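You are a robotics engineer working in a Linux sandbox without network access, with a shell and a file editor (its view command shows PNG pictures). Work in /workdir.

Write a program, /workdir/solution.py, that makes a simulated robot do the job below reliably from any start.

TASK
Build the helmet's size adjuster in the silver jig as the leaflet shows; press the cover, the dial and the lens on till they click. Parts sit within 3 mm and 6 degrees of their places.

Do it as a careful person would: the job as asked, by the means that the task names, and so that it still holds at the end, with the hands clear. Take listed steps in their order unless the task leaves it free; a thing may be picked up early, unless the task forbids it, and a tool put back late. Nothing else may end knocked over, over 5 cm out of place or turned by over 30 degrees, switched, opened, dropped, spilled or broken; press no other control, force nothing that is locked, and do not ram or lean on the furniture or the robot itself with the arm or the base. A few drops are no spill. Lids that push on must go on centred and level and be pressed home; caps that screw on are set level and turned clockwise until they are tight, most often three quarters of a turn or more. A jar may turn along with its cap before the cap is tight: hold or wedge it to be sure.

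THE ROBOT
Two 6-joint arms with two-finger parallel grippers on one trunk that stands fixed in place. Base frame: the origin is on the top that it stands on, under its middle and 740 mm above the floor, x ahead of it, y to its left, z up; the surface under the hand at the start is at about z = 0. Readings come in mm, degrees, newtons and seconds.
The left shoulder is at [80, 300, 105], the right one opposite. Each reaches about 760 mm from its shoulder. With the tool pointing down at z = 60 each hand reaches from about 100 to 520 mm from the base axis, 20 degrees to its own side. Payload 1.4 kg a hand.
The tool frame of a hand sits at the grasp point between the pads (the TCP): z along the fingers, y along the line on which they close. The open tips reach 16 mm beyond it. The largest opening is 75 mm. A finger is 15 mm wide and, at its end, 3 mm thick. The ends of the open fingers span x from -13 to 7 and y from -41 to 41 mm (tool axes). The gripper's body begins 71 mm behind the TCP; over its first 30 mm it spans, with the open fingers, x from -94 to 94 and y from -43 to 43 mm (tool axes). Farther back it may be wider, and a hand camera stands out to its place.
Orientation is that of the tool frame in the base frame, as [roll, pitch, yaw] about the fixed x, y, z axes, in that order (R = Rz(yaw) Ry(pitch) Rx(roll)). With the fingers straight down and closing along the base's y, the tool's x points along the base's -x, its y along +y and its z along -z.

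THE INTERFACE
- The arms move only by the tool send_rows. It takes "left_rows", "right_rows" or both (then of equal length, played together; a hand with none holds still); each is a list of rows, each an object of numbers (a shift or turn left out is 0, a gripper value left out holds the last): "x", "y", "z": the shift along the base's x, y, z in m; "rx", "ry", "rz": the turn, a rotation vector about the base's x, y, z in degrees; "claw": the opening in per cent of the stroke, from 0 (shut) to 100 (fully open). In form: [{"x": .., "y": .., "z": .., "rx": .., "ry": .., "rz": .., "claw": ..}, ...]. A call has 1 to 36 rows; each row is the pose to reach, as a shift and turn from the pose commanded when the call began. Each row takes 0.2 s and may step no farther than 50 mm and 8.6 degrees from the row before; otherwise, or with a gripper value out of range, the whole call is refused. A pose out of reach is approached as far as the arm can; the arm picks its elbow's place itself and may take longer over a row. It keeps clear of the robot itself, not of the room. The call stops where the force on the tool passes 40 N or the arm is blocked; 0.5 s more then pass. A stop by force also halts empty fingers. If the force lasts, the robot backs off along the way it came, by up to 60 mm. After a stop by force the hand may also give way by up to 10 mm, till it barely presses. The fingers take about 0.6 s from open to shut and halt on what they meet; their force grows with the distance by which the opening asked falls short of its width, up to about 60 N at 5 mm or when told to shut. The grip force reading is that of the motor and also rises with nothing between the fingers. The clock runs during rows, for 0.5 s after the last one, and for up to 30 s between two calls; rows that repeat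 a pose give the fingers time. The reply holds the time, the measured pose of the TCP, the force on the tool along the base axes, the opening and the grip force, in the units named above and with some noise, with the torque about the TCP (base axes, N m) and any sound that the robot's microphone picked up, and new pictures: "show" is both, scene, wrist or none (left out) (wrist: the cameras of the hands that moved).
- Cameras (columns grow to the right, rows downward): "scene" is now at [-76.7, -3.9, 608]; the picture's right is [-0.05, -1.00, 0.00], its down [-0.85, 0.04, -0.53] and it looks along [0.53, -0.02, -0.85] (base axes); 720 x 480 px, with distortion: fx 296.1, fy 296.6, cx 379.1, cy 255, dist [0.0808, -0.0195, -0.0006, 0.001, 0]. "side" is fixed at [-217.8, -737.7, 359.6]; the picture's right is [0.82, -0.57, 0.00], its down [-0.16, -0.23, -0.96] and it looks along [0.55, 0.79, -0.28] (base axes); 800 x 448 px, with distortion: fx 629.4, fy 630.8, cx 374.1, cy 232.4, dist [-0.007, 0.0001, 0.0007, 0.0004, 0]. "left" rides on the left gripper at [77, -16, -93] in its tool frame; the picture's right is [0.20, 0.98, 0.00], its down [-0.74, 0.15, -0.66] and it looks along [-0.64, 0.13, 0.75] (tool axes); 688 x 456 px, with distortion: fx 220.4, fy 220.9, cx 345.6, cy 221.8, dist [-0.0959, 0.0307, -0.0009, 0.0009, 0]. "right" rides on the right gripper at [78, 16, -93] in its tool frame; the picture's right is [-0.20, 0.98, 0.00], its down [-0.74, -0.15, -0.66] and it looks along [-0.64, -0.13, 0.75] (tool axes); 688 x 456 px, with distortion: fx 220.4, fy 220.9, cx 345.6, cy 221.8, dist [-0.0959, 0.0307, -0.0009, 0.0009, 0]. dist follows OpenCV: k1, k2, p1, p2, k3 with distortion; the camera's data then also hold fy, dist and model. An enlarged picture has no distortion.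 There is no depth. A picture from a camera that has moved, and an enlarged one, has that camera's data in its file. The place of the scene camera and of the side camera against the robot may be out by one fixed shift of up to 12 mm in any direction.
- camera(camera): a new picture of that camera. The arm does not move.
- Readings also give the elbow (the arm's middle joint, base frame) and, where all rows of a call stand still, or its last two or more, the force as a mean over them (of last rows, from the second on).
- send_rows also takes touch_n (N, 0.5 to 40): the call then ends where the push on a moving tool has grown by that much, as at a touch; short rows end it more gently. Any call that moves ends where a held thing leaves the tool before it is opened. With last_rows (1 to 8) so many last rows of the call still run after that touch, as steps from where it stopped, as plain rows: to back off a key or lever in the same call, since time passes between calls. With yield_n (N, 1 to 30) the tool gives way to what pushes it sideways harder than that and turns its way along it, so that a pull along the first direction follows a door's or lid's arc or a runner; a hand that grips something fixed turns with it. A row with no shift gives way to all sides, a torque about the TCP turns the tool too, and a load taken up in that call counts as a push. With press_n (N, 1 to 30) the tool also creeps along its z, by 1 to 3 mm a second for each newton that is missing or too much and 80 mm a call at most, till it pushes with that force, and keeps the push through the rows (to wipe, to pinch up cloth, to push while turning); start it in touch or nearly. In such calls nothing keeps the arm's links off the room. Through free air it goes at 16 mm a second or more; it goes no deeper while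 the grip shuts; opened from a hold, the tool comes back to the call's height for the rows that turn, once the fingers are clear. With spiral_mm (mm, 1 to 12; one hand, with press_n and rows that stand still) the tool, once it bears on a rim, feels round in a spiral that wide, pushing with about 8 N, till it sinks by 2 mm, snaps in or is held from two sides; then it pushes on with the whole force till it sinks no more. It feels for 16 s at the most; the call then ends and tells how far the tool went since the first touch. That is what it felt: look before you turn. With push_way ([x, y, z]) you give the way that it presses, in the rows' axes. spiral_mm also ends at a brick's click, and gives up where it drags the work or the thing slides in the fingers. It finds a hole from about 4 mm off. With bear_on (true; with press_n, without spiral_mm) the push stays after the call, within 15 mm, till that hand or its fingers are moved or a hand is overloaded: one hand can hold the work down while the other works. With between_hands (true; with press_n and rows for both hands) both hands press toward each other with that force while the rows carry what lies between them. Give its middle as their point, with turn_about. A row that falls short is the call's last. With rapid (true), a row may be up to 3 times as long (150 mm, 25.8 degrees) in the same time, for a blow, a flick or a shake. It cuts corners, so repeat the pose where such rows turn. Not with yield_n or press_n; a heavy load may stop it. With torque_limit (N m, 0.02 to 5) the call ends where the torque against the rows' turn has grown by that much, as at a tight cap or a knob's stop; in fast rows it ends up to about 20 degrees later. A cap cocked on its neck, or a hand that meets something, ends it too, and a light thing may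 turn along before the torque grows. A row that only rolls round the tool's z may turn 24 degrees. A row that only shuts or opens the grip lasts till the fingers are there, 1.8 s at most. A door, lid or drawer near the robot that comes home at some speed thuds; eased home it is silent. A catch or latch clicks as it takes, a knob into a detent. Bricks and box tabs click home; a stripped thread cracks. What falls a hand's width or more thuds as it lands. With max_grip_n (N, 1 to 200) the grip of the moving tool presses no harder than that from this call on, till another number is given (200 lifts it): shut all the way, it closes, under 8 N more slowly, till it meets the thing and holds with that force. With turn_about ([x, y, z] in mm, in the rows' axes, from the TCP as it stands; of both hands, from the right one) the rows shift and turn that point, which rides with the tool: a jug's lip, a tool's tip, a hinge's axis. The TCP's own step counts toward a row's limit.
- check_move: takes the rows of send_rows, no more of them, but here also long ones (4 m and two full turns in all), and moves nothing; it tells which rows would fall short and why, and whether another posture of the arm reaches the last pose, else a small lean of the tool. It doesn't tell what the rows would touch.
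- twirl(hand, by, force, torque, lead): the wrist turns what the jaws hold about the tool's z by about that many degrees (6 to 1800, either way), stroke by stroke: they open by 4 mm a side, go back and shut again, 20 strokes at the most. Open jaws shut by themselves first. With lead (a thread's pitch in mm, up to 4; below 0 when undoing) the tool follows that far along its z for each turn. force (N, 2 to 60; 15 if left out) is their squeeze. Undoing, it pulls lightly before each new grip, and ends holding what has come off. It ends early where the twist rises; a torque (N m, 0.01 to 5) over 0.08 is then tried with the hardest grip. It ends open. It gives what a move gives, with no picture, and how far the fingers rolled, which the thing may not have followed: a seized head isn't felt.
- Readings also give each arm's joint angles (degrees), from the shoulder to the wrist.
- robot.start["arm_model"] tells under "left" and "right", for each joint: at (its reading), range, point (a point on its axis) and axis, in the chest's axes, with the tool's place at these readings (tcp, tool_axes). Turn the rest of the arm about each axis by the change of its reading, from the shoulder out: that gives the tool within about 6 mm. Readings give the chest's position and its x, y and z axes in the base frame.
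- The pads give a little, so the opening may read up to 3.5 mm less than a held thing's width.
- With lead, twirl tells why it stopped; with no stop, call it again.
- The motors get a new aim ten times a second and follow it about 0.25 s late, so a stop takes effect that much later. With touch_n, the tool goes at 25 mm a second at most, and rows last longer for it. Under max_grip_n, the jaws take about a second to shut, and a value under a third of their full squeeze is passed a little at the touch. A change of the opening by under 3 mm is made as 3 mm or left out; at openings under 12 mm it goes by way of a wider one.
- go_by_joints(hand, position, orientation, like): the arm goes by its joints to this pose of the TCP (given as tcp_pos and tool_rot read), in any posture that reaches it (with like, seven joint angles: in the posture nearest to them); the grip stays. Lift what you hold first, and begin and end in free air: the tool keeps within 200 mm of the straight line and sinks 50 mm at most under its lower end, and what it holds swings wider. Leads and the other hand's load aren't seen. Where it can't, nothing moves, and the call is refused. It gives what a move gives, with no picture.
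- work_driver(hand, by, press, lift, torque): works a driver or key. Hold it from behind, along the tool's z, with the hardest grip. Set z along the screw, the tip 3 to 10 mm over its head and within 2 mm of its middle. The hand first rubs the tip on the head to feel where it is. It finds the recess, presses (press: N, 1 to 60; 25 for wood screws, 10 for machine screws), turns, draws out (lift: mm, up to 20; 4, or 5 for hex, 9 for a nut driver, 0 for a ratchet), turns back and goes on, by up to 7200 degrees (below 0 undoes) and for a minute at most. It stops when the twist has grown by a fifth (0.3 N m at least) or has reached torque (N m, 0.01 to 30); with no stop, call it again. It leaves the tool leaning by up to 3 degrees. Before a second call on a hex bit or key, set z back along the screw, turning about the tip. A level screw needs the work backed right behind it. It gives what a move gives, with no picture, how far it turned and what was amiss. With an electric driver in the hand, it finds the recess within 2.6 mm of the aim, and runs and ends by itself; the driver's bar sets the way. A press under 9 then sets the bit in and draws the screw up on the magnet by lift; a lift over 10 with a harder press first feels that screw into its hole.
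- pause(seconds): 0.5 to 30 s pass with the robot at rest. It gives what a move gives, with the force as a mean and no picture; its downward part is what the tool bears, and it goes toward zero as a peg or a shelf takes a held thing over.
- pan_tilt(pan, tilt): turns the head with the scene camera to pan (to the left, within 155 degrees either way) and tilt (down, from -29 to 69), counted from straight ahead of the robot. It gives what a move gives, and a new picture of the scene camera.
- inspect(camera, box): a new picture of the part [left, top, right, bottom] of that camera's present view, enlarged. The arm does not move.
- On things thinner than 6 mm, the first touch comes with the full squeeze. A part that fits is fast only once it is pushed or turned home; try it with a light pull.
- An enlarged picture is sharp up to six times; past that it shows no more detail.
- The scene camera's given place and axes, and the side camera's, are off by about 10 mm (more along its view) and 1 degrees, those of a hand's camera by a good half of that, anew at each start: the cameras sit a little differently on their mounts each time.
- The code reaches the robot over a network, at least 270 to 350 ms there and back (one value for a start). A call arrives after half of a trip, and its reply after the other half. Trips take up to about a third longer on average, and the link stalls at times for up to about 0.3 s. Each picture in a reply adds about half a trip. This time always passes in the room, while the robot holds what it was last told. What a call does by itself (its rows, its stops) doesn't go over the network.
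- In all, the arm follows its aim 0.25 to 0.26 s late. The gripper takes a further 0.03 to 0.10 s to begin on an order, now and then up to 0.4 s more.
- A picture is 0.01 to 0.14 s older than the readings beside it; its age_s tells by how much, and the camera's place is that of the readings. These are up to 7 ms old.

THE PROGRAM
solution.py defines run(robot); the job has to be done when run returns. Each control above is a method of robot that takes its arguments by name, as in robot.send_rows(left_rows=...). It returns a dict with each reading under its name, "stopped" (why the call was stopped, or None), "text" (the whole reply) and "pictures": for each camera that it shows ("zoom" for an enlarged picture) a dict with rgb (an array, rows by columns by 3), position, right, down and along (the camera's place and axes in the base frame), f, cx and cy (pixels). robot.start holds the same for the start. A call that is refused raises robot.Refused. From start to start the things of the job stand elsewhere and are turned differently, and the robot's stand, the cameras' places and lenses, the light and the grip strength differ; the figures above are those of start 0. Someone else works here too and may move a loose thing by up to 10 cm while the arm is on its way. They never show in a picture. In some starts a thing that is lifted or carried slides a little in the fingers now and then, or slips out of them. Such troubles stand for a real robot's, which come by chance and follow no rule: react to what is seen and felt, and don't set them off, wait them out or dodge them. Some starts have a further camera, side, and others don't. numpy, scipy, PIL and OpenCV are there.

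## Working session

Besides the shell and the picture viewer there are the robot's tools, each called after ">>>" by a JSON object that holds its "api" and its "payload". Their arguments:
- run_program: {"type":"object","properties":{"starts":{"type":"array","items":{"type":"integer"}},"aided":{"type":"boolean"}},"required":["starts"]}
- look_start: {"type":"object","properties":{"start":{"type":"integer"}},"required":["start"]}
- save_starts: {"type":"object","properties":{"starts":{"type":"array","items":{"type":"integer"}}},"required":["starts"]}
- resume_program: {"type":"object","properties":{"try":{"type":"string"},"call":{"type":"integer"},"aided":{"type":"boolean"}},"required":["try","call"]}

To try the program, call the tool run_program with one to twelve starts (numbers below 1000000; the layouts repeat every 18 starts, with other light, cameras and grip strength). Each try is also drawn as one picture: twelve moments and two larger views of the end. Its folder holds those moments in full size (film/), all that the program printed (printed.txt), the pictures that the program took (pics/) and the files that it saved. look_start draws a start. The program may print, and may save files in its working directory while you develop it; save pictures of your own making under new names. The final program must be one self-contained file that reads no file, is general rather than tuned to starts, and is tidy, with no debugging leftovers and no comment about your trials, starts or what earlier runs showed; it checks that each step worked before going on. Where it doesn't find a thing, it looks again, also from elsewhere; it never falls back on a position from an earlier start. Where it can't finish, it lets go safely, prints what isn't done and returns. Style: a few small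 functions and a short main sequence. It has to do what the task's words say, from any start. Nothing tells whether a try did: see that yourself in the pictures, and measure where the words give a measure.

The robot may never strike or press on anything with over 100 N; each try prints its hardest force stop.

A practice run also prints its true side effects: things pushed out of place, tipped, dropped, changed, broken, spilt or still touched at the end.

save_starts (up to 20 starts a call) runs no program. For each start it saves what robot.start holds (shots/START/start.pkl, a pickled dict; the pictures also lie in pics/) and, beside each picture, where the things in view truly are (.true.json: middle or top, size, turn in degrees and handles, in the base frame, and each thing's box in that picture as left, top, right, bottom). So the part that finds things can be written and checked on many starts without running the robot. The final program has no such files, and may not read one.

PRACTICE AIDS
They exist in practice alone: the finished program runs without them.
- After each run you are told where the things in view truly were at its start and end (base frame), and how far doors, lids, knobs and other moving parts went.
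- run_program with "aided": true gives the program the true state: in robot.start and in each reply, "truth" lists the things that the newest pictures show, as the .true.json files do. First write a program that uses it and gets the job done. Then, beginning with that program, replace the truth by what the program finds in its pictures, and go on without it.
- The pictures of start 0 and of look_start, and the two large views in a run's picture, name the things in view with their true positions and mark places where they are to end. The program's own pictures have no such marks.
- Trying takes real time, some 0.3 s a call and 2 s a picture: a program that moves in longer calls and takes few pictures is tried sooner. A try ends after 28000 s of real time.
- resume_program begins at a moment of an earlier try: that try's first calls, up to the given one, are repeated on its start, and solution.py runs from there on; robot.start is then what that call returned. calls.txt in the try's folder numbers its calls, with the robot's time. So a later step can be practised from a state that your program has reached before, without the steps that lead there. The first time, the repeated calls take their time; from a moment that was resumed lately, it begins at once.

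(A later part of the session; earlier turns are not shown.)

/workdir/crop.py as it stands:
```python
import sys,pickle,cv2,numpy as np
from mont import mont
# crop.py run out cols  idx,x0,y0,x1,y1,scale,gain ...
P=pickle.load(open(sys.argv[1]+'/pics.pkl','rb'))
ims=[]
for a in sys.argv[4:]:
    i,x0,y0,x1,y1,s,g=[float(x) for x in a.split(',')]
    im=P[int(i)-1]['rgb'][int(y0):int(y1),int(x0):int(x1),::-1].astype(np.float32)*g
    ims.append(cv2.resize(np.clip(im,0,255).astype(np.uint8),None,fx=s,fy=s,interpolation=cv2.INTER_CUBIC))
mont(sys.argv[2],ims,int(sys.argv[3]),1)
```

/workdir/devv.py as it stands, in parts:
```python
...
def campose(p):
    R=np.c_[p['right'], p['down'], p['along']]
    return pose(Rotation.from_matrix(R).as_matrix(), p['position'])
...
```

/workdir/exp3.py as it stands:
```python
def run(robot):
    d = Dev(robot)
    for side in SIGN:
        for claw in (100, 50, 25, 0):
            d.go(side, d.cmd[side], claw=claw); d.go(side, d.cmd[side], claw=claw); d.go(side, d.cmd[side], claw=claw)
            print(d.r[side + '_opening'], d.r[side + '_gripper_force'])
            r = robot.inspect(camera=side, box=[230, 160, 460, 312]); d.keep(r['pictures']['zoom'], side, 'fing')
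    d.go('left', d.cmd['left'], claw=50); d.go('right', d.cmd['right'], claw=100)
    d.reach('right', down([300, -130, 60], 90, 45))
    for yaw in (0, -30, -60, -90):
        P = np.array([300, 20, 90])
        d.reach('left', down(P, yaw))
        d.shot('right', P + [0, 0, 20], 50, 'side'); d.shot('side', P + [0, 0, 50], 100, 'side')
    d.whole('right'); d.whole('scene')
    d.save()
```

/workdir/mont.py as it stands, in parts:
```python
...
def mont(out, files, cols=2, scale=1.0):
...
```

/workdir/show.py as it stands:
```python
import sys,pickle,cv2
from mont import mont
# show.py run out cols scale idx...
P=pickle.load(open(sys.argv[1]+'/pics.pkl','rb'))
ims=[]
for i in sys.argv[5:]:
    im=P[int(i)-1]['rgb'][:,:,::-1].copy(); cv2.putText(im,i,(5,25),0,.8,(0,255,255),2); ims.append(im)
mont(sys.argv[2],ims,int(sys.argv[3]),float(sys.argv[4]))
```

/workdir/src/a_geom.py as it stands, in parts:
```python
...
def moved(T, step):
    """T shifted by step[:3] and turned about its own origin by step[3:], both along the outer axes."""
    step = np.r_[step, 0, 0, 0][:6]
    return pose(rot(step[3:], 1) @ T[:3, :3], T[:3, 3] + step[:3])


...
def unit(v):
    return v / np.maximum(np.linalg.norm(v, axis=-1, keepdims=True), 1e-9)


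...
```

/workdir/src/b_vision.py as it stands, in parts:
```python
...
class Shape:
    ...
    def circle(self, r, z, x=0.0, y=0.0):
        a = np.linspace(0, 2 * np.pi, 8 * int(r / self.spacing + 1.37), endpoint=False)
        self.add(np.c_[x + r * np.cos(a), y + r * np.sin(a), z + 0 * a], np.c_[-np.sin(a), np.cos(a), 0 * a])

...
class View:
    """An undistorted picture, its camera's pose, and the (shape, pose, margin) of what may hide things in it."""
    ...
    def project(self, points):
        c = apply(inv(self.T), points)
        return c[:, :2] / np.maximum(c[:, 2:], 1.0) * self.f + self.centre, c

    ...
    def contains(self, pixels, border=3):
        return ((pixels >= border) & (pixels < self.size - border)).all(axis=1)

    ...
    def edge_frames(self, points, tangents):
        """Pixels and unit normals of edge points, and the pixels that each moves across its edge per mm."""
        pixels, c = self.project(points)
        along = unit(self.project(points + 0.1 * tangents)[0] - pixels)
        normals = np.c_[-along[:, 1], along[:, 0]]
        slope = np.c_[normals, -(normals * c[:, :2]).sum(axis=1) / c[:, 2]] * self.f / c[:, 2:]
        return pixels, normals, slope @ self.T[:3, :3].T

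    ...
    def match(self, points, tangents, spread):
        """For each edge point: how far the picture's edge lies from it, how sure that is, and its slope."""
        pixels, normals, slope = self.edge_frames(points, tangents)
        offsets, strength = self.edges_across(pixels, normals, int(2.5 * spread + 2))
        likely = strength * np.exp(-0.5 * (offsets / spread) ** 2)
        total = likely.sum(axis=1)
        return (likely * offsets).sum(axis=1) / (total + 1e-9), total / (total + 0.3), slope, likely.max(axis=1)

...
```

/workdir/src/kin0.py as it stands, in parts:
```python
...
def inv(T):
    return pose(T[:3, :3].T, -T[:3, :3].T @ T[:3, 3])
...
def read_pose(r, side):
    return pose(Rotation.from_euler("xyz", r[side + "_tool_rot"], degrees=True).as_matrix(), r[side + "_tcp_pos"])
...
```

View /workdir/start0/pics/000_scene.png

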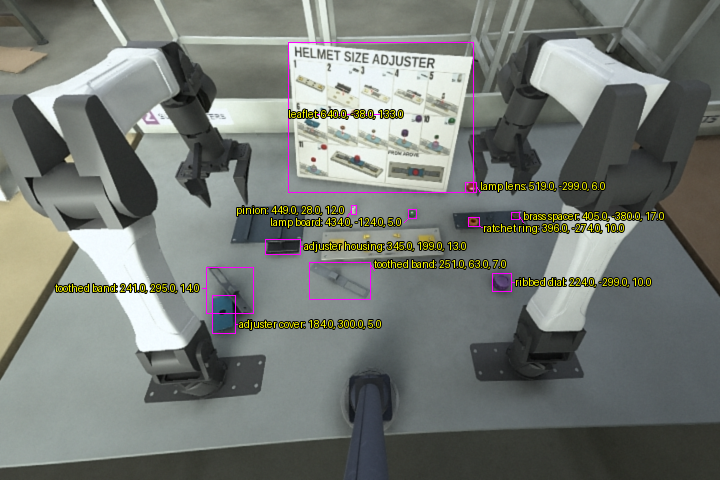

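```bash
cd /workdir && ls v runs/004_start12 runs/004_start12/pics && cat mont.py && python3 -c "
import pickle
P=pickle.load(open('runs/004_start12/pics.pkl','rb'))
for i,p in enumerate(P): print(i+1,p['cam'],p['tag'],round(p['f']))
"; cat shots/12/pics/000_scene.true.json | head -c 1500
```

```text
runs/004_start12:
calls.txt
film
film.png
pics
pics.pkl
printed.txt
solution.py

runs/004_start12/pics:
000_left.json
000_left.png
000_right.json
000_right.png
000_scene.json
000_scene.png
000_side.json
000_side.png
001_zoom.json
001_zoom.png
002_zoom.json
002_zoom.png
003_zoom.json
003_zoom.png
004_zoom.json
004_zoom.png
005_zoom.json
005_zoom.png
009_left.json
009_left.png
010_zoom.json
010_zoom.png
011_zoom.json
011_zoom.png
015_left.json
015_left.png
016_zoom.json
016_zoom.png
017_zoom.json
017_zoom.png
021_left.json
021_left.png
022_zoom.json
022_zoom.png
023_zoom.json
023_zoom.png
027_left.json
027_left.png
028_zoom.json
028_zoom.png
029_zoom.json
029_zoom.png
033_left.json
033_left.png
034_zoom.json
034_zoom.png
035_zoom.json
035_zoom.png
041_zoom.json
041_zoom.png
045_zoom.json
045_zoom.png
048_zoom.json
048_zoom.png
053_zoom.json
053_zoom.png
054_zoom.json
054_zoom.png
056_zoom.json
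056_zoom.png
057_zoom.json
057_zoom.png
061_zoom.json
061_zoom.png
062_zoom.json
062_zoom.png
063_zoom.json
063_zoom.png
064_zoom.json
064_zoom.png
069_zoom.json
069_zoom.png
073_zoom.json
073_zoom.png
077_zoom.json
077_zoom.png
083_right.json
083_right.png
084_zoom.json
084_zoom.png
085_zoom.json
085_zoom.png
089_right.json
089_right.png
090_zoom.json
090_zoom.png
091_zoom.json
091_zoom.png
095_right.json
095_right.png
096_zoom.json
096_zoom.png
097_zoom.json
097_zoom.png
101_right.json
101_right.png
102_zoom.json
102_zoom.png
103_zoom.json
103_zoom.png
107_right.json
107_right.png
108_zoom.json
108_zoom.png
109_zoom.json
109_zoom.png
114_zoom.json
114_zoom.png
117_zoom.json
117_zoom.png
121_zoom.json
121_zoom.png
124_zoom.json
124_zoom.png
128_zoom.json
128_zoom.png
131_zoom.json
131_zoom.png
135_zoom.json
135_zoom.png
138_zoom.json
138_zoom.png
142_zoom.json
142_zoom.png
145_zoom.json
145_zoom.png
149_zoom.json
149_zoom.png
152_zoom.json
152_zoom.png

v:
a.png
b.png
c.png
import sys, cv2, numpy as np
def mont(out, files, cols=2, scale=1.0):
    ims=[cv2.imread(f) if isinstance(f,str) else f for f in files]
    ims=[cv2.resize(i,None,fx=scale,fy=scale,interpolation=cv2.INTER_AREA if scale<1 else cv2.INTER_CUBIC) for i in ims]
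    h=max(i.shape[0] for i in ims); w=max(i.shape[1] for i in ims)
    rows=(len(ims)+cols-1)//cols
    M=np.zeros((rows*h,cols*w,3),np.uint8)
    for k,i in enumerate(ims):
        M[k//cols*h:k//cols*h+i.shape[0],k%cols*w:k%cols*w+i.shape[1]]=i
    cv2.imwrite(out,M)
if __name__=='__main__':
    mont(sys.argv[1], sys.argv[4:], int(sys.argv[2]), float(sys.argv[3]))
1 scene jig 1617
2 scene jig 3929
3 scene jig 3914
4 scene jig 3929
5 side jig 3247
6 left jig 220
7 left nest 939
8 left pad 1121
9 left jig 220
10 left nest 789
11 left pad 1385
12 left jig 220
13 left nest 820
14 left pad 656
15 left jig 220
16 left nest 550
17 left pad 1329
18 left jig 220
19 left nest 1079
20 left pad 1183
21 left housing 858
22 left housing 841
23 left housing 855
24 left band 569
25 left band 1678
26 left band 1398
27 left band 1038
28 left band 565
29 left band 1446
30 left band 1398
31 left band 1293
32 left cover 787
33 left cover 763
34 left cover 785
35 right jig 220
36 right nest 950
37 right pad 1138
38 right jig 220
39 right nest 799
40 right pad 1376
41 right jig 220
42 right nest 827
43 right pad 665
44 right jig 220
45 right nest 559
46 right pad 1329
47 right jig 220
48 right nest 1093
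49 right pad 1213
50 right pinion 1695
51 right pinion 1630
52 right dial 1212
53 right dial 1070
54 right board 1699
55 right board 1517
56 right spacer 1699
57 right spacer 1543
58 right ring 1699
59 right ring 1540
60 right lens 1543
61 right lens 1406
{"time_s": 0.0, "things": [{"name": "adjuster housing", "centre": [450.0, 62.0, 13.0], "size": [76.0, 32.0, 26.0], "yaw": -133.0, "tilt": 0, "foot_top_z": [0.0, 26.0], "box": [341, 203, 375, 230]}, {"name": "toothed band", "centre": [286.0, 303.0, 7.0], "size": [151.0, 24.0, 14.0], "yaw": -147.0, "tilt": 0, "foot_top_z": [0.0, 15.0], "box": [214, 252, 254, 313]}, {"name": "toothed band", "centre": [233.0, -34.0, 7.0], "size": [151.0, 24.0, 14.0], "yaw": 124.0, "tilt": 0, "foot_top_z": [0.0, 15.0], "box": [369, 280, 440, 329]}, {"name": "pinion", "centre": [231.0, -240.0, 12.0], "size": [14.0, 14.0, 23.0], "yaw": -160.0, "tilt": 0, "foot_top_z": [0.0, 23.0], "box": [511, 297, 522, 308]}, {"name": "ratchet ring", "centre": [405.0, -270.0, 18.0], "size": [24.0, 24.0, 7.0], "yaw": -94.0, "tilt": 0, "foot_top_z": [14.0, 21.0], "box": [505, 222, 518, 233]}, {"name": "brass spacer", "centre": [405.0, -330.0, 17.0], "size": [19.0, 19.0, 5.0], "yaw": -90.0, "tilt": 0, "foot_top_z": [14.0, 19.0], "box": [535, 224, 546, 232]}, {"name": "lamp board", "centre": [356.0, -365.0, 5.0], "size": [21.0, 21.0, 10.0], "yaw": 52.0, "tilt": 0, "foot_top_z": [0.0, 10.0], "box": [556, 244, 568, 255]}, {"name": "adjuster cover", "centre": [590.0, 258.0, 5.0], "size": [76.0, 39.0, 10.0], "yaw": 55.0, "tilt": 0, "foot_top_z": [0.0, 10.0], "box": [263, 162, 296, 183]}, {"name": "ribbed dial", "centre": [302.0, -328.0, 10.0], "size": [36.0, 36.0, 19.0], "yaw": 69.0, "tilt": 0, "foot_top_z": [0.0, 19.0], "
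```

```bash
cd /workdir && python3 show.py runs/004_start12 v/a.png 3 0.75 6 7 8 21 24 25 32 33 50 52 54 56 58 60 1 && python3 show.py runs/005_start12 v/b.png 3 0.75 1 2 3 4 9 11 13 15 17
```

```text
(no output)
```

View /workdir/v/a.png

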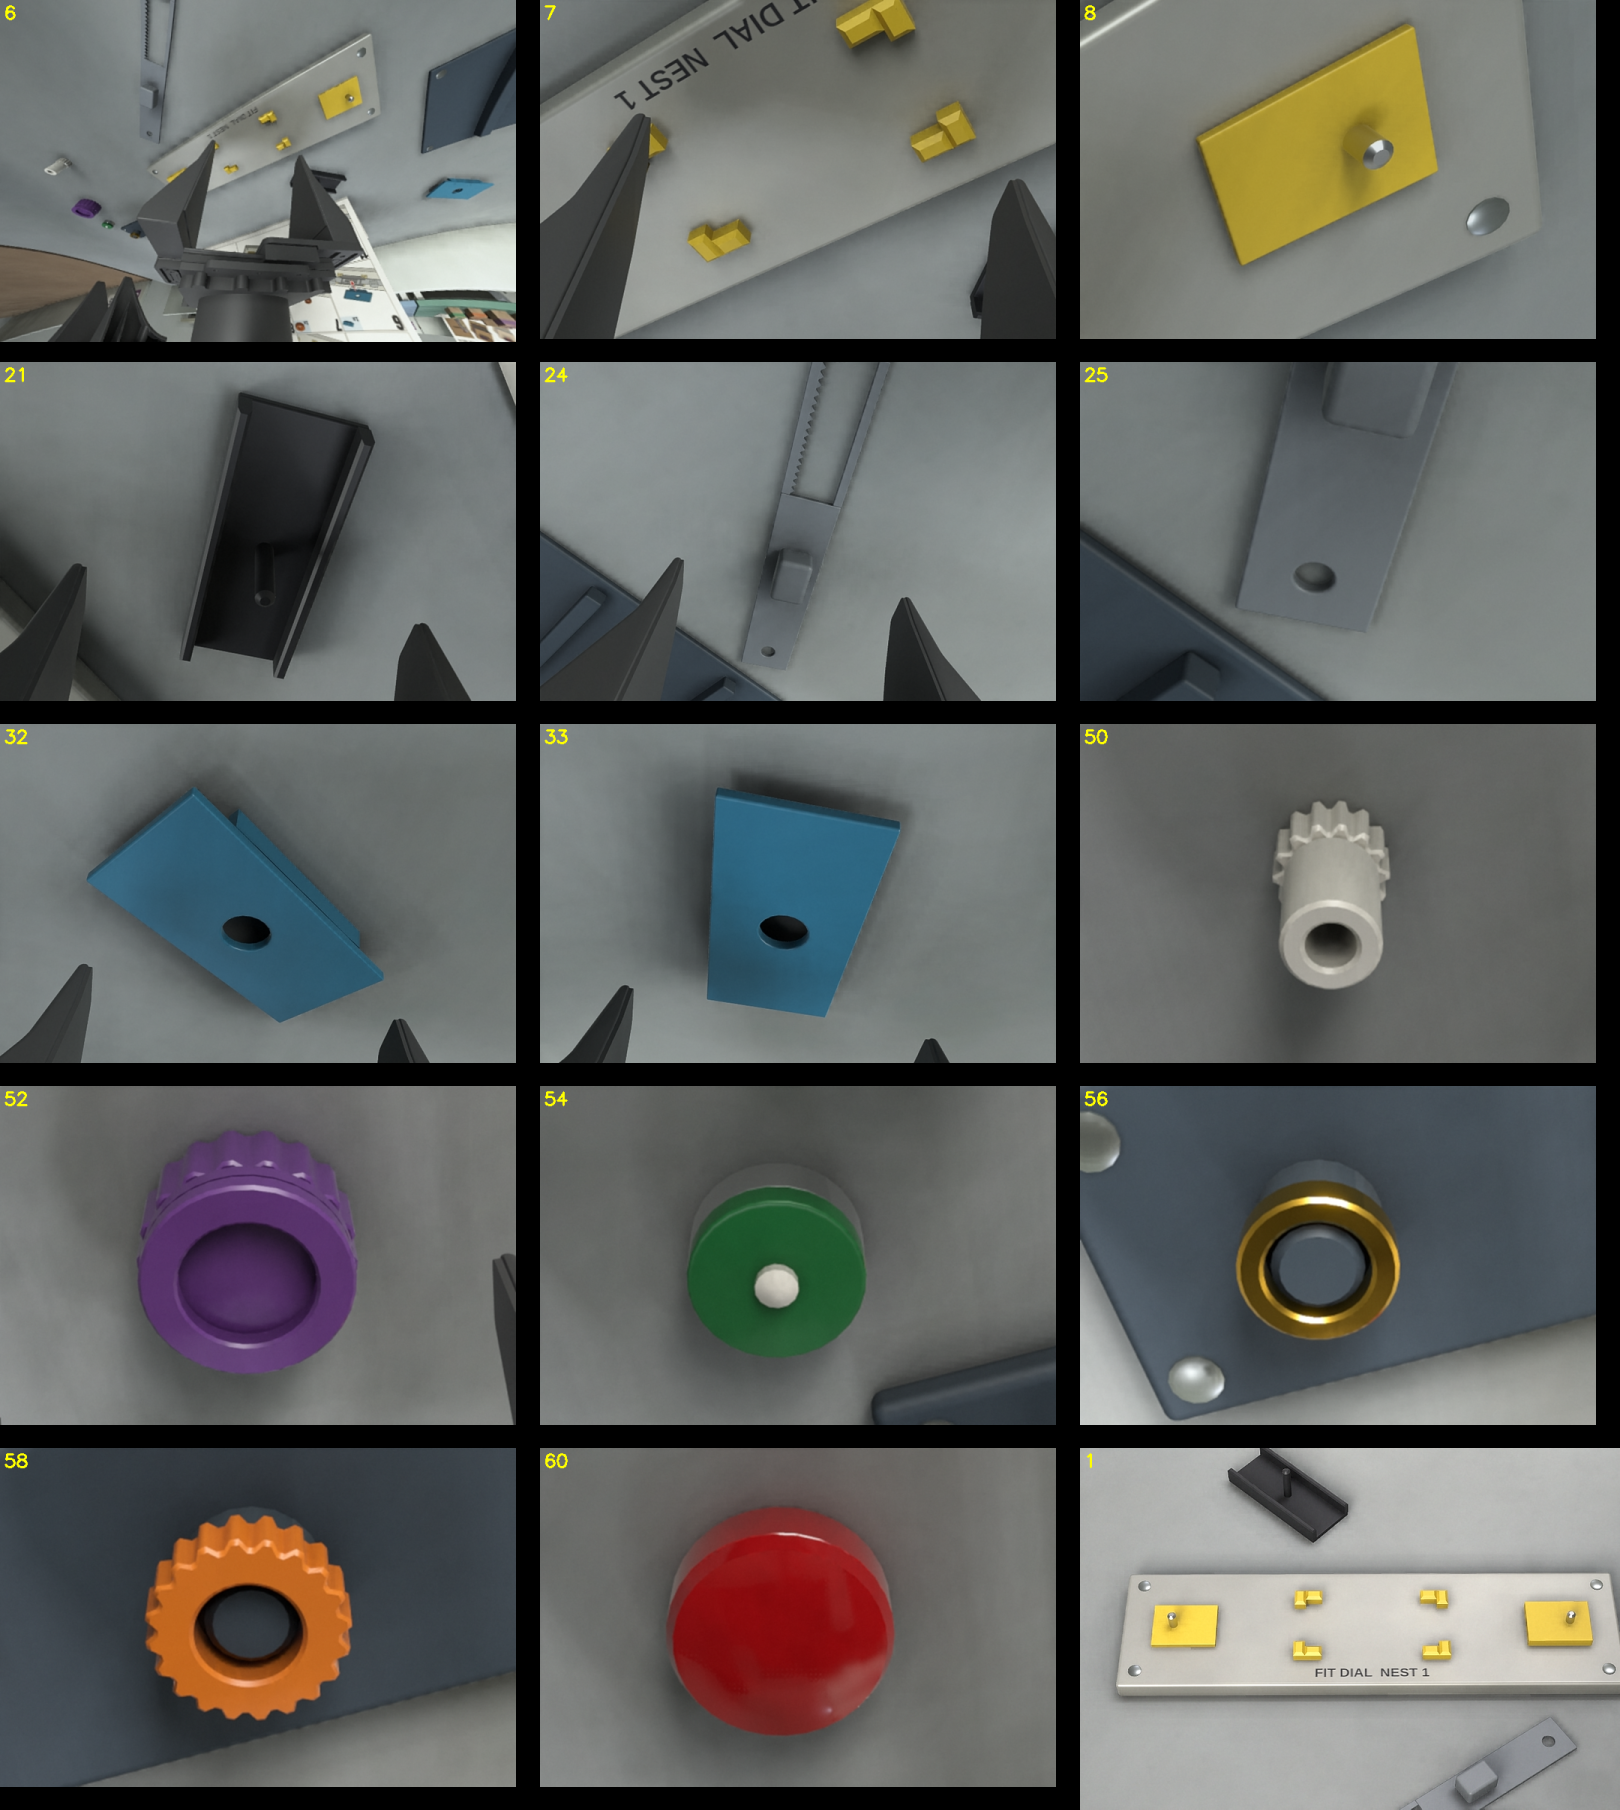

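View /workdir/v/b.png

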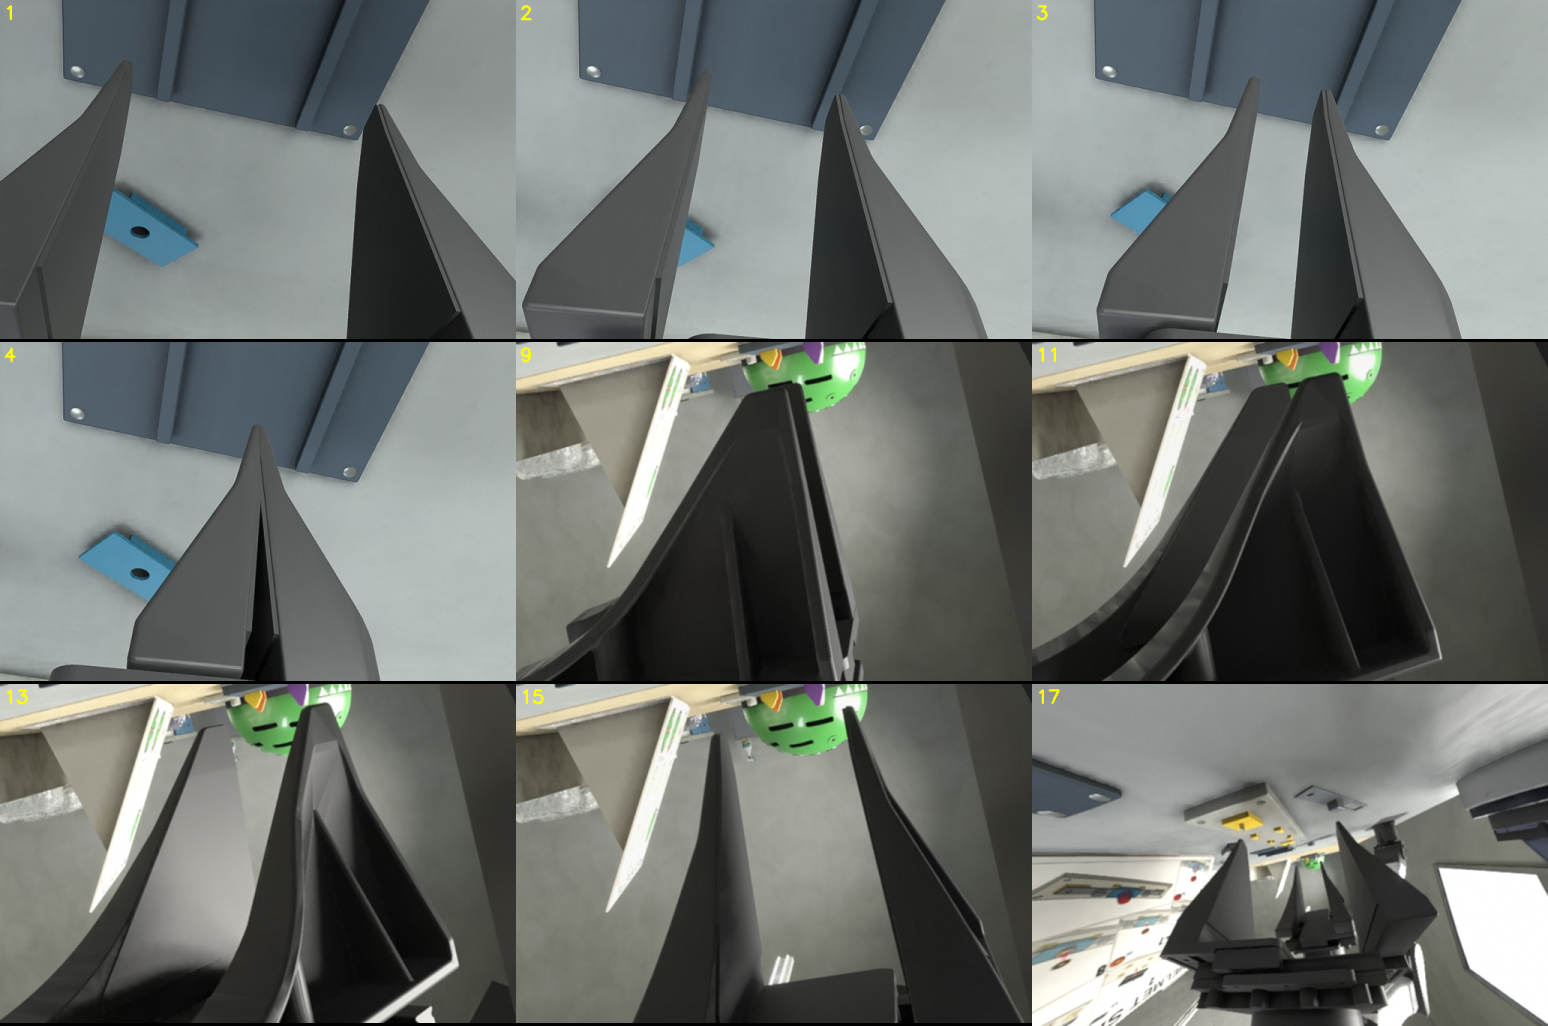

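```bash
cd /workdir && cat c6.py && python3 crop.py runs/005_start12 v/a.png 2 3,60,80,620,452,1.5,1.6 7,60,80,620,452,1.5,1.6 1,0,60,688,452,1.2,1.6 5,0,60,688,452,1.2,1.6
```

```text
exec(open('src/kin0.py').read()); exec(open('devv.py').read())
from scipy.optimize import least_squares
P=pickle.load(open('runs/005_start12/pics.pkl','rb'))
def tv(p): return View(p,inv(read_pose(p['reading'],p['cam']))@campose(p))
v1,v3=tv(P[0]),tv(P[2]); print(v1.T)
obs={'tipfront':[(v1,-1,75,(171,82)),(v1,1,75,(504,140)),(v3,-1,19.1,(302,104)),(v3,1,19.1,(389,120))],
'kink':[(v1,-1,75,(110,152)),(v1,1,75,(562,228)),(v3,-1,19.1,(260,178)),(v3,1,19.1,(435,212))],
'padcorner':[(v1,-1,75,(54,356)),(v1,1,75,(609,415)),(v3,-1,19.1,(262,378)),(v3,1,19.1,(436,398))],
'outer':[(v3,-1,19.1,(103,365)),(v3,1,19.1,(540,365))]}
for k,o in obs.items():
    f=lambda x: np.ravel([v.project(np.array([[x[0],x[3]+s*(w/2+x[1]),x[2]]]))[0][0]-u for v,s,w,u in o]+[[x[1]*.01,x[3]*.01]])
    r=least_squares(f,[0,1,0,0]); print(k,r.x,r.fun)
```

View /workdir/v/a.png

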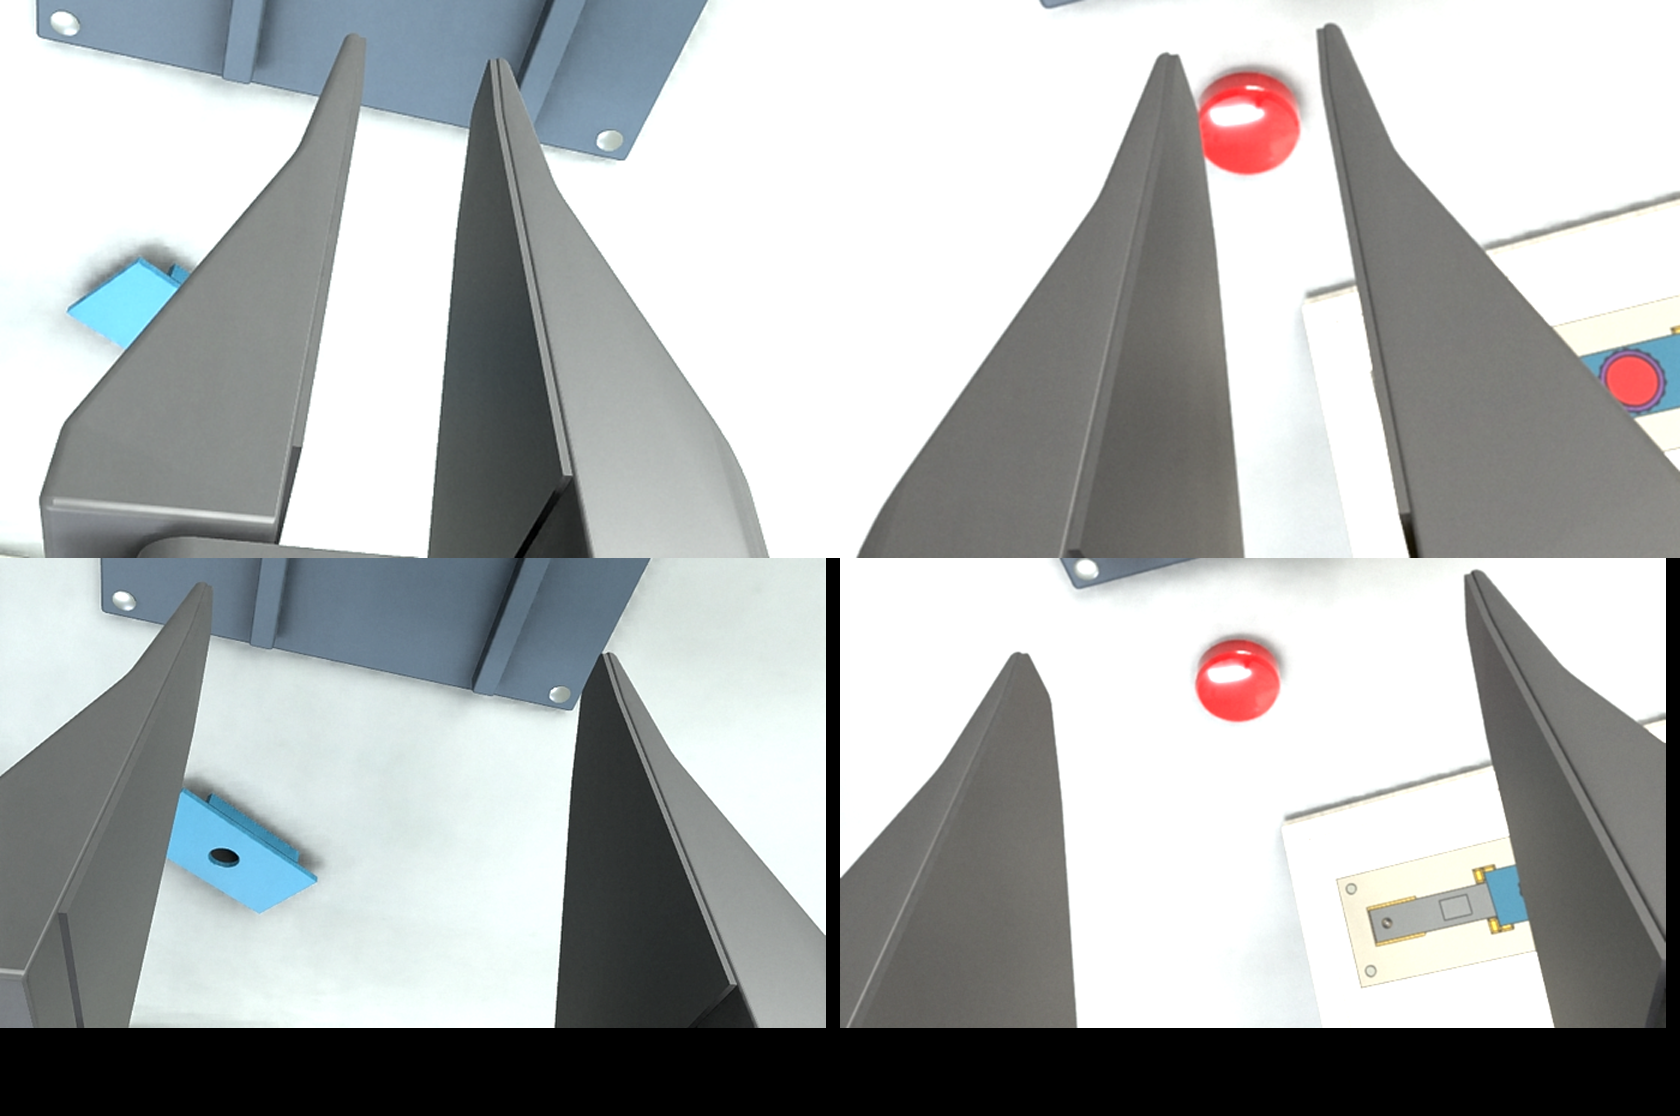

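```bash
cd /workdir && cat > c7.py <<'EOF'
exec(open('src/kin0.py').read()); exec(open('devv.py').read())
from scipy.optimize import least_squares
P=pickle.load(open('runs/005_start12/pics.pkl','rb'))
def given(p): return inv(read_pose(p['reading'],p['cam']))@campose(p)
M0={'left':given(P[0]),'right':given(P[4])}
c3=lambda u:(u[0]/1.5+60,u[1]/1.5+80); c7=lambda u:((u[0]-840)/1.5+60,u[1]/1.5+80)
c1=lambda u:(u[0]/1.2,(u[1]-558)/1.2+60); c5=lambda u:((u[0]-840)/1.2,(u[1]-558)/1.2+60)
O=[]
def ob(i,c,s,**k):
    for n,u in k.items(): O.append((i-1,s,n,np.array(c(u))-.5))
ob(3,c3,-1,A=(348,35),D=(364,38),B=(299,151),C=(63,425),E=(302,446))
ob(3,c3,1,D=(489,60),A=(504,60),B=(557,188),E=(563,476),C=(728,440),F=(470,130))
ob(7,c7,-1,A=(1160,55),D=(1178,55),B=(1103,188),F=(1197,108))
ob(7,c7,1,D=(1317,29),A=(1337,25),B=(1395,152),E=(1400,514))
ob(1,c1,-1,A=(200,583),D=(210,587),B=(131,680),E=(67,913),F=(211,622))
ob(1,c1,1,D=(603,654),A=(613,654),B=(673,755),E=(731,987),F=(583,688))
ob(5,c5,-1,A=(1013,655),D=(1027,654),B=(943,771),F=(1051,700))
ob(5,c5,1,D=(1467,575),A=(1480,571),B=(1563,667),F=(1466,630),E=(1660,960))
names='ABCDEFGH'
X0=np.array([[5,2,16],[5,8,-8],[5,22,-50],[5,0,16],[5,3,-50],[-5,0,16],[-14,1,0],[-35,3,-48]],float)
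def unpack(x): return x[:24].reshape(8,3),{'left':moved(M0['left'],x[24:30]),'right':moved(M0['right'],x[30:36])}
def place(p,s,i): return p*[1,s,1]+[0,s*P[i]['reading'][P[i]['cam']+'_opening']/2,0]
V=[View(p,np.eye(4)) for p in P[:8]]
def gauge(x):
    X,M=unpack(x)
    return np.r_[(X[3]-[5.3,0,16])*[20,1,20],x[24:27]/6,x[27:30]/.6,x[30:33]/6,x[33:36]/.6,(X-X0).ravel()/20,(X[5,2]-16)*1]
def res(x):
    X,M=unpack(x); r=[]
    for i,s,n,u in O:
        V[i].T=M[P[i]['cam']]; r+=list(V[i].project(place(X[names.index(n)],s,i)[None])[0][0]-u)
    return np.r_[np.array(r)/1.5,gauge(x)]
r=least_squares(res,np.r_[X0.ravel(),np.zeros(12)]); x=r.x
print(x[:24].reshape(8,3),x[24:],np.abs(r.fun).max())
E=['AB','BC','DE','DF','FG','GH']
def pts(X,i):
    out=[];tan=[]
    for s in (-1,1):
        for e in E:
            if e in('DF','FG','GH') and (P[i]['reading'][P[i]['cam']+'_opening']<50 and s!=(1 if P[i]['cam']=='left' else -1)): continue
            a,b=[place(X[names.index(n)],s,i) for n in e]; n={'AB':20,'BC':40,'DE':30,'DF':8,'FG':12,'GH':30}[e]
            if e=='DE' and not (P[i]['reading'][P[i]['cam']+'_opening']<25 and s!=(1 if P[i]['cam']=='left' else -1)): continue
            t=np.linspace(.12,.88,n)[:,None]; out.append(a+(b-a)*t); tan.append(np.tile(unit(b-a),(n,1)))
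    return np.vstack(out),np.vstack(tan)
use=[0,1,2,4,5,6]
for sp in (6,4,3,2,2,1.5,1,1,1):
    X,M=unpack(x); D=[]
    for i in use:
        v=V[i]; v.T=M[P[i]['cam']]; p,t=pts(X,i); px,nr,_=v.edge_frames(p,t); off,w,_,best=v.match(p,t,sp)
        D.append((px+nr*off[:,None],nr,w*v.contains(px),best[v.contains(px)].mean()))
    def res2(x):
        X,M=unpack(x); r=[]
        for i,(px,nr,w,_) in zip(use,D):
            V[i].T=M[P[i]['cam']]; r.append(((V[i].project(pts(X,i)[0])[0]-px)*nr).sum(1)*np.sqrt(w)/sp)
        return np.r_[np.concatenate(r),res(x)[:-len(gauge(x))]*.5,gauge(x)]
    x=least_squares(res2,x).x
print(x[:24].reshape(8,3),x[24:],[round(d[3],2) for d in D])
X,M=unpack(x); ims=[]
for i in (0,2,4,6):
    v=V[i]; v.T=M[P[i]['cam']]; im=v.rgb[:,:,::-1].copy()
    for u in v.project(pts(X,i)[0])[0]: cv2.circle(im,tuple(int(round(k)) for k in u),1,(0,0,255),-1)
    ims.append(im)
mont('v/a.png',ims,2)
EOF
python3 c7.py
```

```text
[[  5.29   2.39  16.48]
 [  4.62   7.41  -9.7 ]
 [ -7.83  28.56 -41.33]
 [  5.3    0.03  16.  ]
 [  4.12   3.57 -51.68]
 [ -5.14  -0.17  16.19]
 [-14.     1.    -0.  ]
 [-35.     3.   -48.  ]] [ 9.41 -2.34 -8.43 -1.24 -0.23  0.01 -3.26  0.94  3.54 -0.22  0.26  0.13] 11.506660481680873
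[[  4.26   2.91  18.06]
 [  4.4    7.57  -9.39]
 [  4.17  24.02 -48.55]
 [  5.3   -0.61  16.  ]
 [  4.64   3.19 -51.68]
 [ -6.7    0.08  18.08]
 [-17.14  -0.08   5.94]
 [-24.42   1.33 -49.31]] [ 9.03 -2.14 -7.91 -0.77 -0.38 -0.4  -3.94  0.47  4.32 -0.39  0.29 -0.07] [np.float32(0.69), np.float32(0.79), np.float32(0.83), np.float32(0.66), np.float32(0.82), np.float32(0.83)]
```

View /workdir/v/a.png

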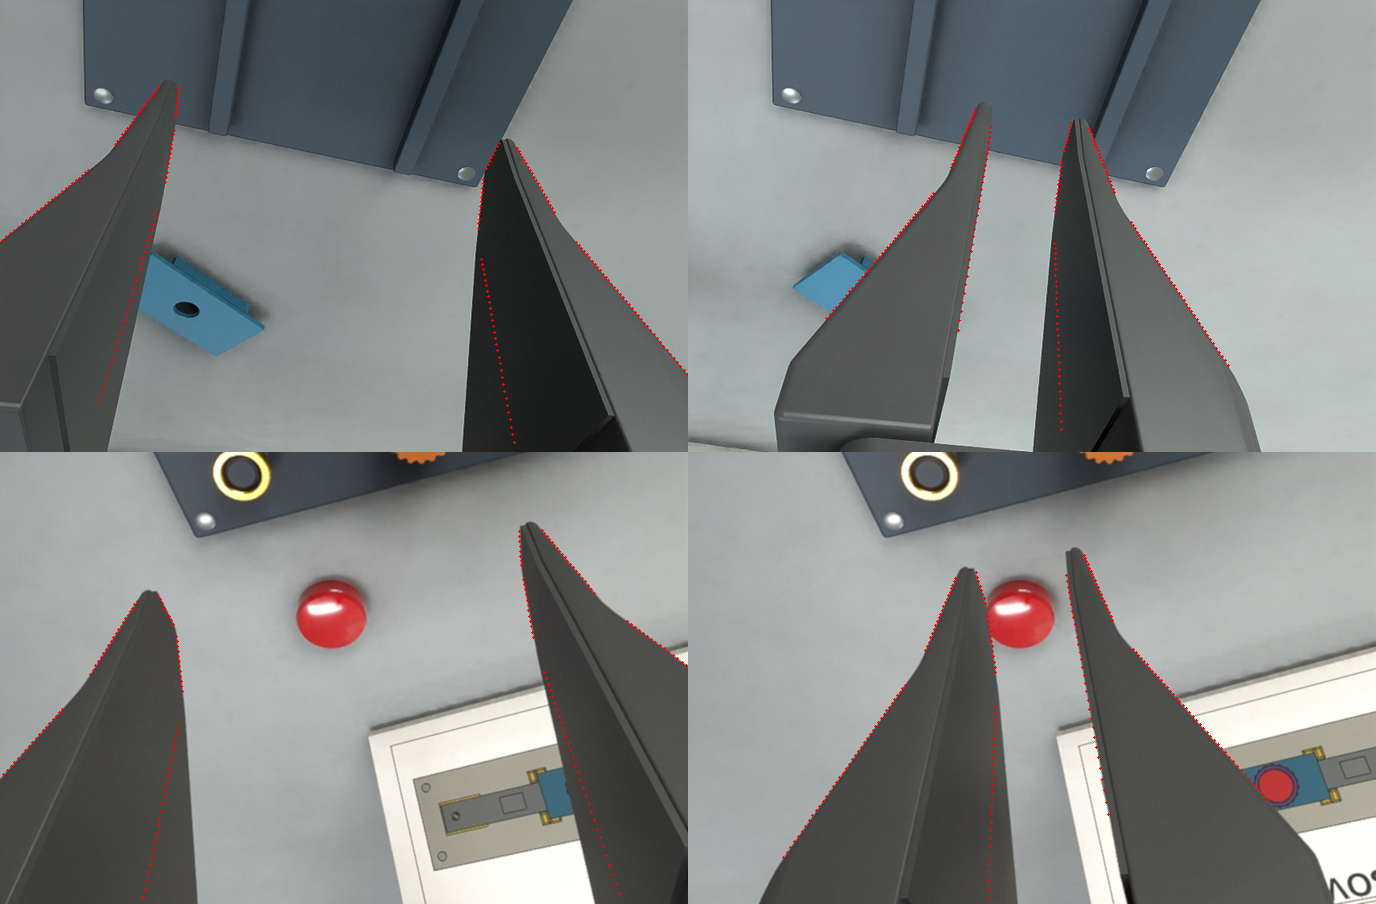

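```bash
cd /workdir && python3 - <<'EOF'
s=open('c7.py').read()
s=s.replace("names='ABCDEFGH'","ob(1,c1,1,G=(574,760),H=(556,1025)); ob(5,c5,-1,G=(1060,790))\nnames='ABCDEFGH'")
s=s.replace("[-14,1,0],[-35,3,-48]],float)","[-14,.3,6],[-50,1.5,-35]],float)")
s=s.replace("(X-X0).ravel()/20,","(X-X0).ravel()/20,(X[6:,1]-X0[6:,1])*1,(X[2,0]-4)*2,(X[0,2]-16)*3,")
s=s.replace("(X[5,2]-16)*1]","(X[5,2]-16)*3]")
s=s.replace("E=['AB','BC','DE','DF','FG','GH']","E=['AB','BC','DE','DF','FG','GH','AD']").replace("'GH':30}","'GH':30,'AD':4}")
s=s.replace("ob(3,c3,1,D=(489,60),A=(504,60),B=(557,188),E=(563,476),C=(728,440),F=(470,130))","ob(3,c3,1,D=(489,60),A=(504,60),B=(557,188),E=(563,476),F=(470,130))")
s=s.replace("for sp in (6,4,3","for sp in (10,8,6,4,3")
open('c7.py','w').write(s)
EOF
python3 c7.py
```

```text
[[  5.55   2.49  16.07]
 [  5.06   7.44 -10.42]
 [  4.    25.45 -52.26]
 [  5.3    0.2   16.  ]
 [  5.31   3.35 -52.94]
 [ -5.08  -0.01  16.03]
 [-16.1    0.23   5.05]
 [-48.49   1.5  -33.07]] [10.12 -2.14 -9.31 -0.79 -0.37 -0.35 -2.94  0.67  2.57 -0.41  0.4   0.12] 8.273354248584345
[[  5.11   2.83  17.  ]
 [  4.86   7.58 -10.13]
 [  4.52  25.24 -52.45]
 [  5.29  -0.54  15.96]
 [  4.97   3.15 -52.51]
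 [ -5.71  -0.06  16.63]
 [-16.78  -0.07   5.53]
 [-50.79   2.13 -31.3 ]] [ 8.97 -2.3  -9.12 -0.77 -0.07 -0.49 -3.89  0.55  3.2  -0.4   0.58 -0.  ] [np.float32(0.97), np.float32(0.94), np.float32(0.94), np.float32(0.95), np.float32(0.94), np.float32(0.93)]
```

```bash
cd /workdir && cat exp1.py an1.py && head -c 1500 runs/003_start12/calls.txt
```

```text
import pickle, time
np.set_printoptions(precision=2, suppress=True, linewidth=200)
def run(robot):
    import os
    print(os.getcwd(), os.listdir('.'), os.cpu_count())
    log = []
    cmd = {s: down([400, 297 * SIGN[s], 120]) for s in SIGN}
    print(robot.check_move(left_rows=[{"x": 0.5}])['text'])
    print(robot.check_move(right_rows=[{"z": 0.5}])['text'])
    def go(side, T, tag='', **kw):
        t0 = time.time()
        r = robot.send_rows(**{side + '_rows': rows_between(cmd[side], T, **kw)})
        cmd[side] = T
        M = read_pose(r, side)
        log.append((side, T, {k: v for k, v in r.items() if k != 'pictures'}))
        print(tag, side, 'cmd', T[:3, 3], 'err', M[:3, 3] - T[:3, 3], rotvec(M[:3, :3] @ T[:3, :3].T), 'dq', ik(side, M) - ik(side, T), r[side + '_ft_force'], r['stopped'], round(time.time() - t0, 2))
        return r
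    r = go('left', down([350, 200, 100], -30))
    print(r['text']); print(ik('left', read_pose(r, 'left')), read_q(r, 'left'))
    P = np.array([355., 20, 70])
    go('left', down(P, -45))
    for i in range(3): go('left', down(P, -45), 'hold')
    for ax in range(3):
        for st in [1] * 8 + [-1] * 16 + [1] * 8:
            P[ax] += st
            go('left', down(P, -45), 'ax%d' % ax)
    for y in list(range(-44, -39)) + list(range(-41, -50, -1)):
        go('left', down(P, y), 'yaw')
    go('left', down([350, 250, 100], 0))
    P = np.array([355., -20, 70])
    go('right', down(P, 45))
    for ax in range(3):
        for st in [2] * 4 + [-2] * 8 + [2] * 4:
            P[ax] += st
            go('right', down(P, 45), 'ax%d' % ax)
    pickle.dump(log, open('log.pkl', 'wb'))
exec(open('src/kin0.py').read())
import pickle
np.set_printoptions(precision=2, suppress=True, linewidth=200)
log=pickle.load(open('runs/003_start12/log.pkl','rb'))
for i,(s,T,r) in enumerate(log):
    if 2<i<38 or 68<i<118:
        M=read_pose(r,s)
        print(i,T[:3,3],M[:3,3],ik(s,T)[[0,1,2,3,5]],ik(s,M)[[0,1,2,3,5]],r['clock'])
1 0.4 s check_move
2 0.6 s check_move
3 2.4 s send_rows
4 4.9 s send_rows
5 6.0 s send_rows
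6 7.0 s send_rows
7 8.0 s send_rows
8 9.0 s send_rows
9 10.1 s send_rows
10 11.1 s send_rows
11 12.1 s send_rows
12 13.1 s send_rows
13 14.1 s send_rows
14 15.1 s send_rows
15 16.1 s send_rows
16 17.1 s send_rows
17 18.1 s send_rows
18 19.1 s send_rows
19 20.1 s send_rows
20 21.1 s send_rows
21 22.1 s send_rows
22 23.1 s send_rows
23 24.1 s send_rows
24 25.1 s send_rows
25 26.1 s send_rows
26 27.1 s send_rows
27 28.1 s send_rows
28 29.1 s send_rows
29 30.1 s send_rows
30 31.2 s send_rows
31 32.2 s send_rows
32 33.3 s send_rows
33 34.3 s send_rows
34 35.4 s send_rows
35 36.3 s send_rows
36 37.3 s send_rows
37 38.4 s send_rows
38 39.4 s send_rows
39 40.4 s send_rows
40 41.4 s send_rows
41 42.4 s send_rows
42 43.4 s send_rows
43 44.5 s send_rows
44 45.5 s send_rows
45 46.5 s send_rows
46 47.5 s send_rows
47 48.5 s send_rows
48 49.5 s send_rows
49 50.5 s send_rows
50 51.5 s send_rows
51 52.6 s send_rows
52 53.6 s send_rows
53 54.6 s send_rows
54 55.6 s send_rows
55 56.6 s send_rows
56 57.6 s send_rows
57 58.6 s send_rows
58 59.6 s send_rows
59 60.6 s send_rows
60 61.6 s send_rows
61 62.6 s send_rows
62 63.6 s send_rows
63 64.6 s send_rows
64 65.6 s send_rows
65 66.6 s send_rows
66 67.6 s send_rows
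67 68.6 s send_rows
68 69.6 s send_rows
69 70.7 s send_rows
70 71.6 s send_rows
71 72.7 s send_rows
72 73.7 s send_rows
73 74.7 s send_rows
74 75.7 s send_rows
75 76.7 s send_rows
76 77.8 s send_
```

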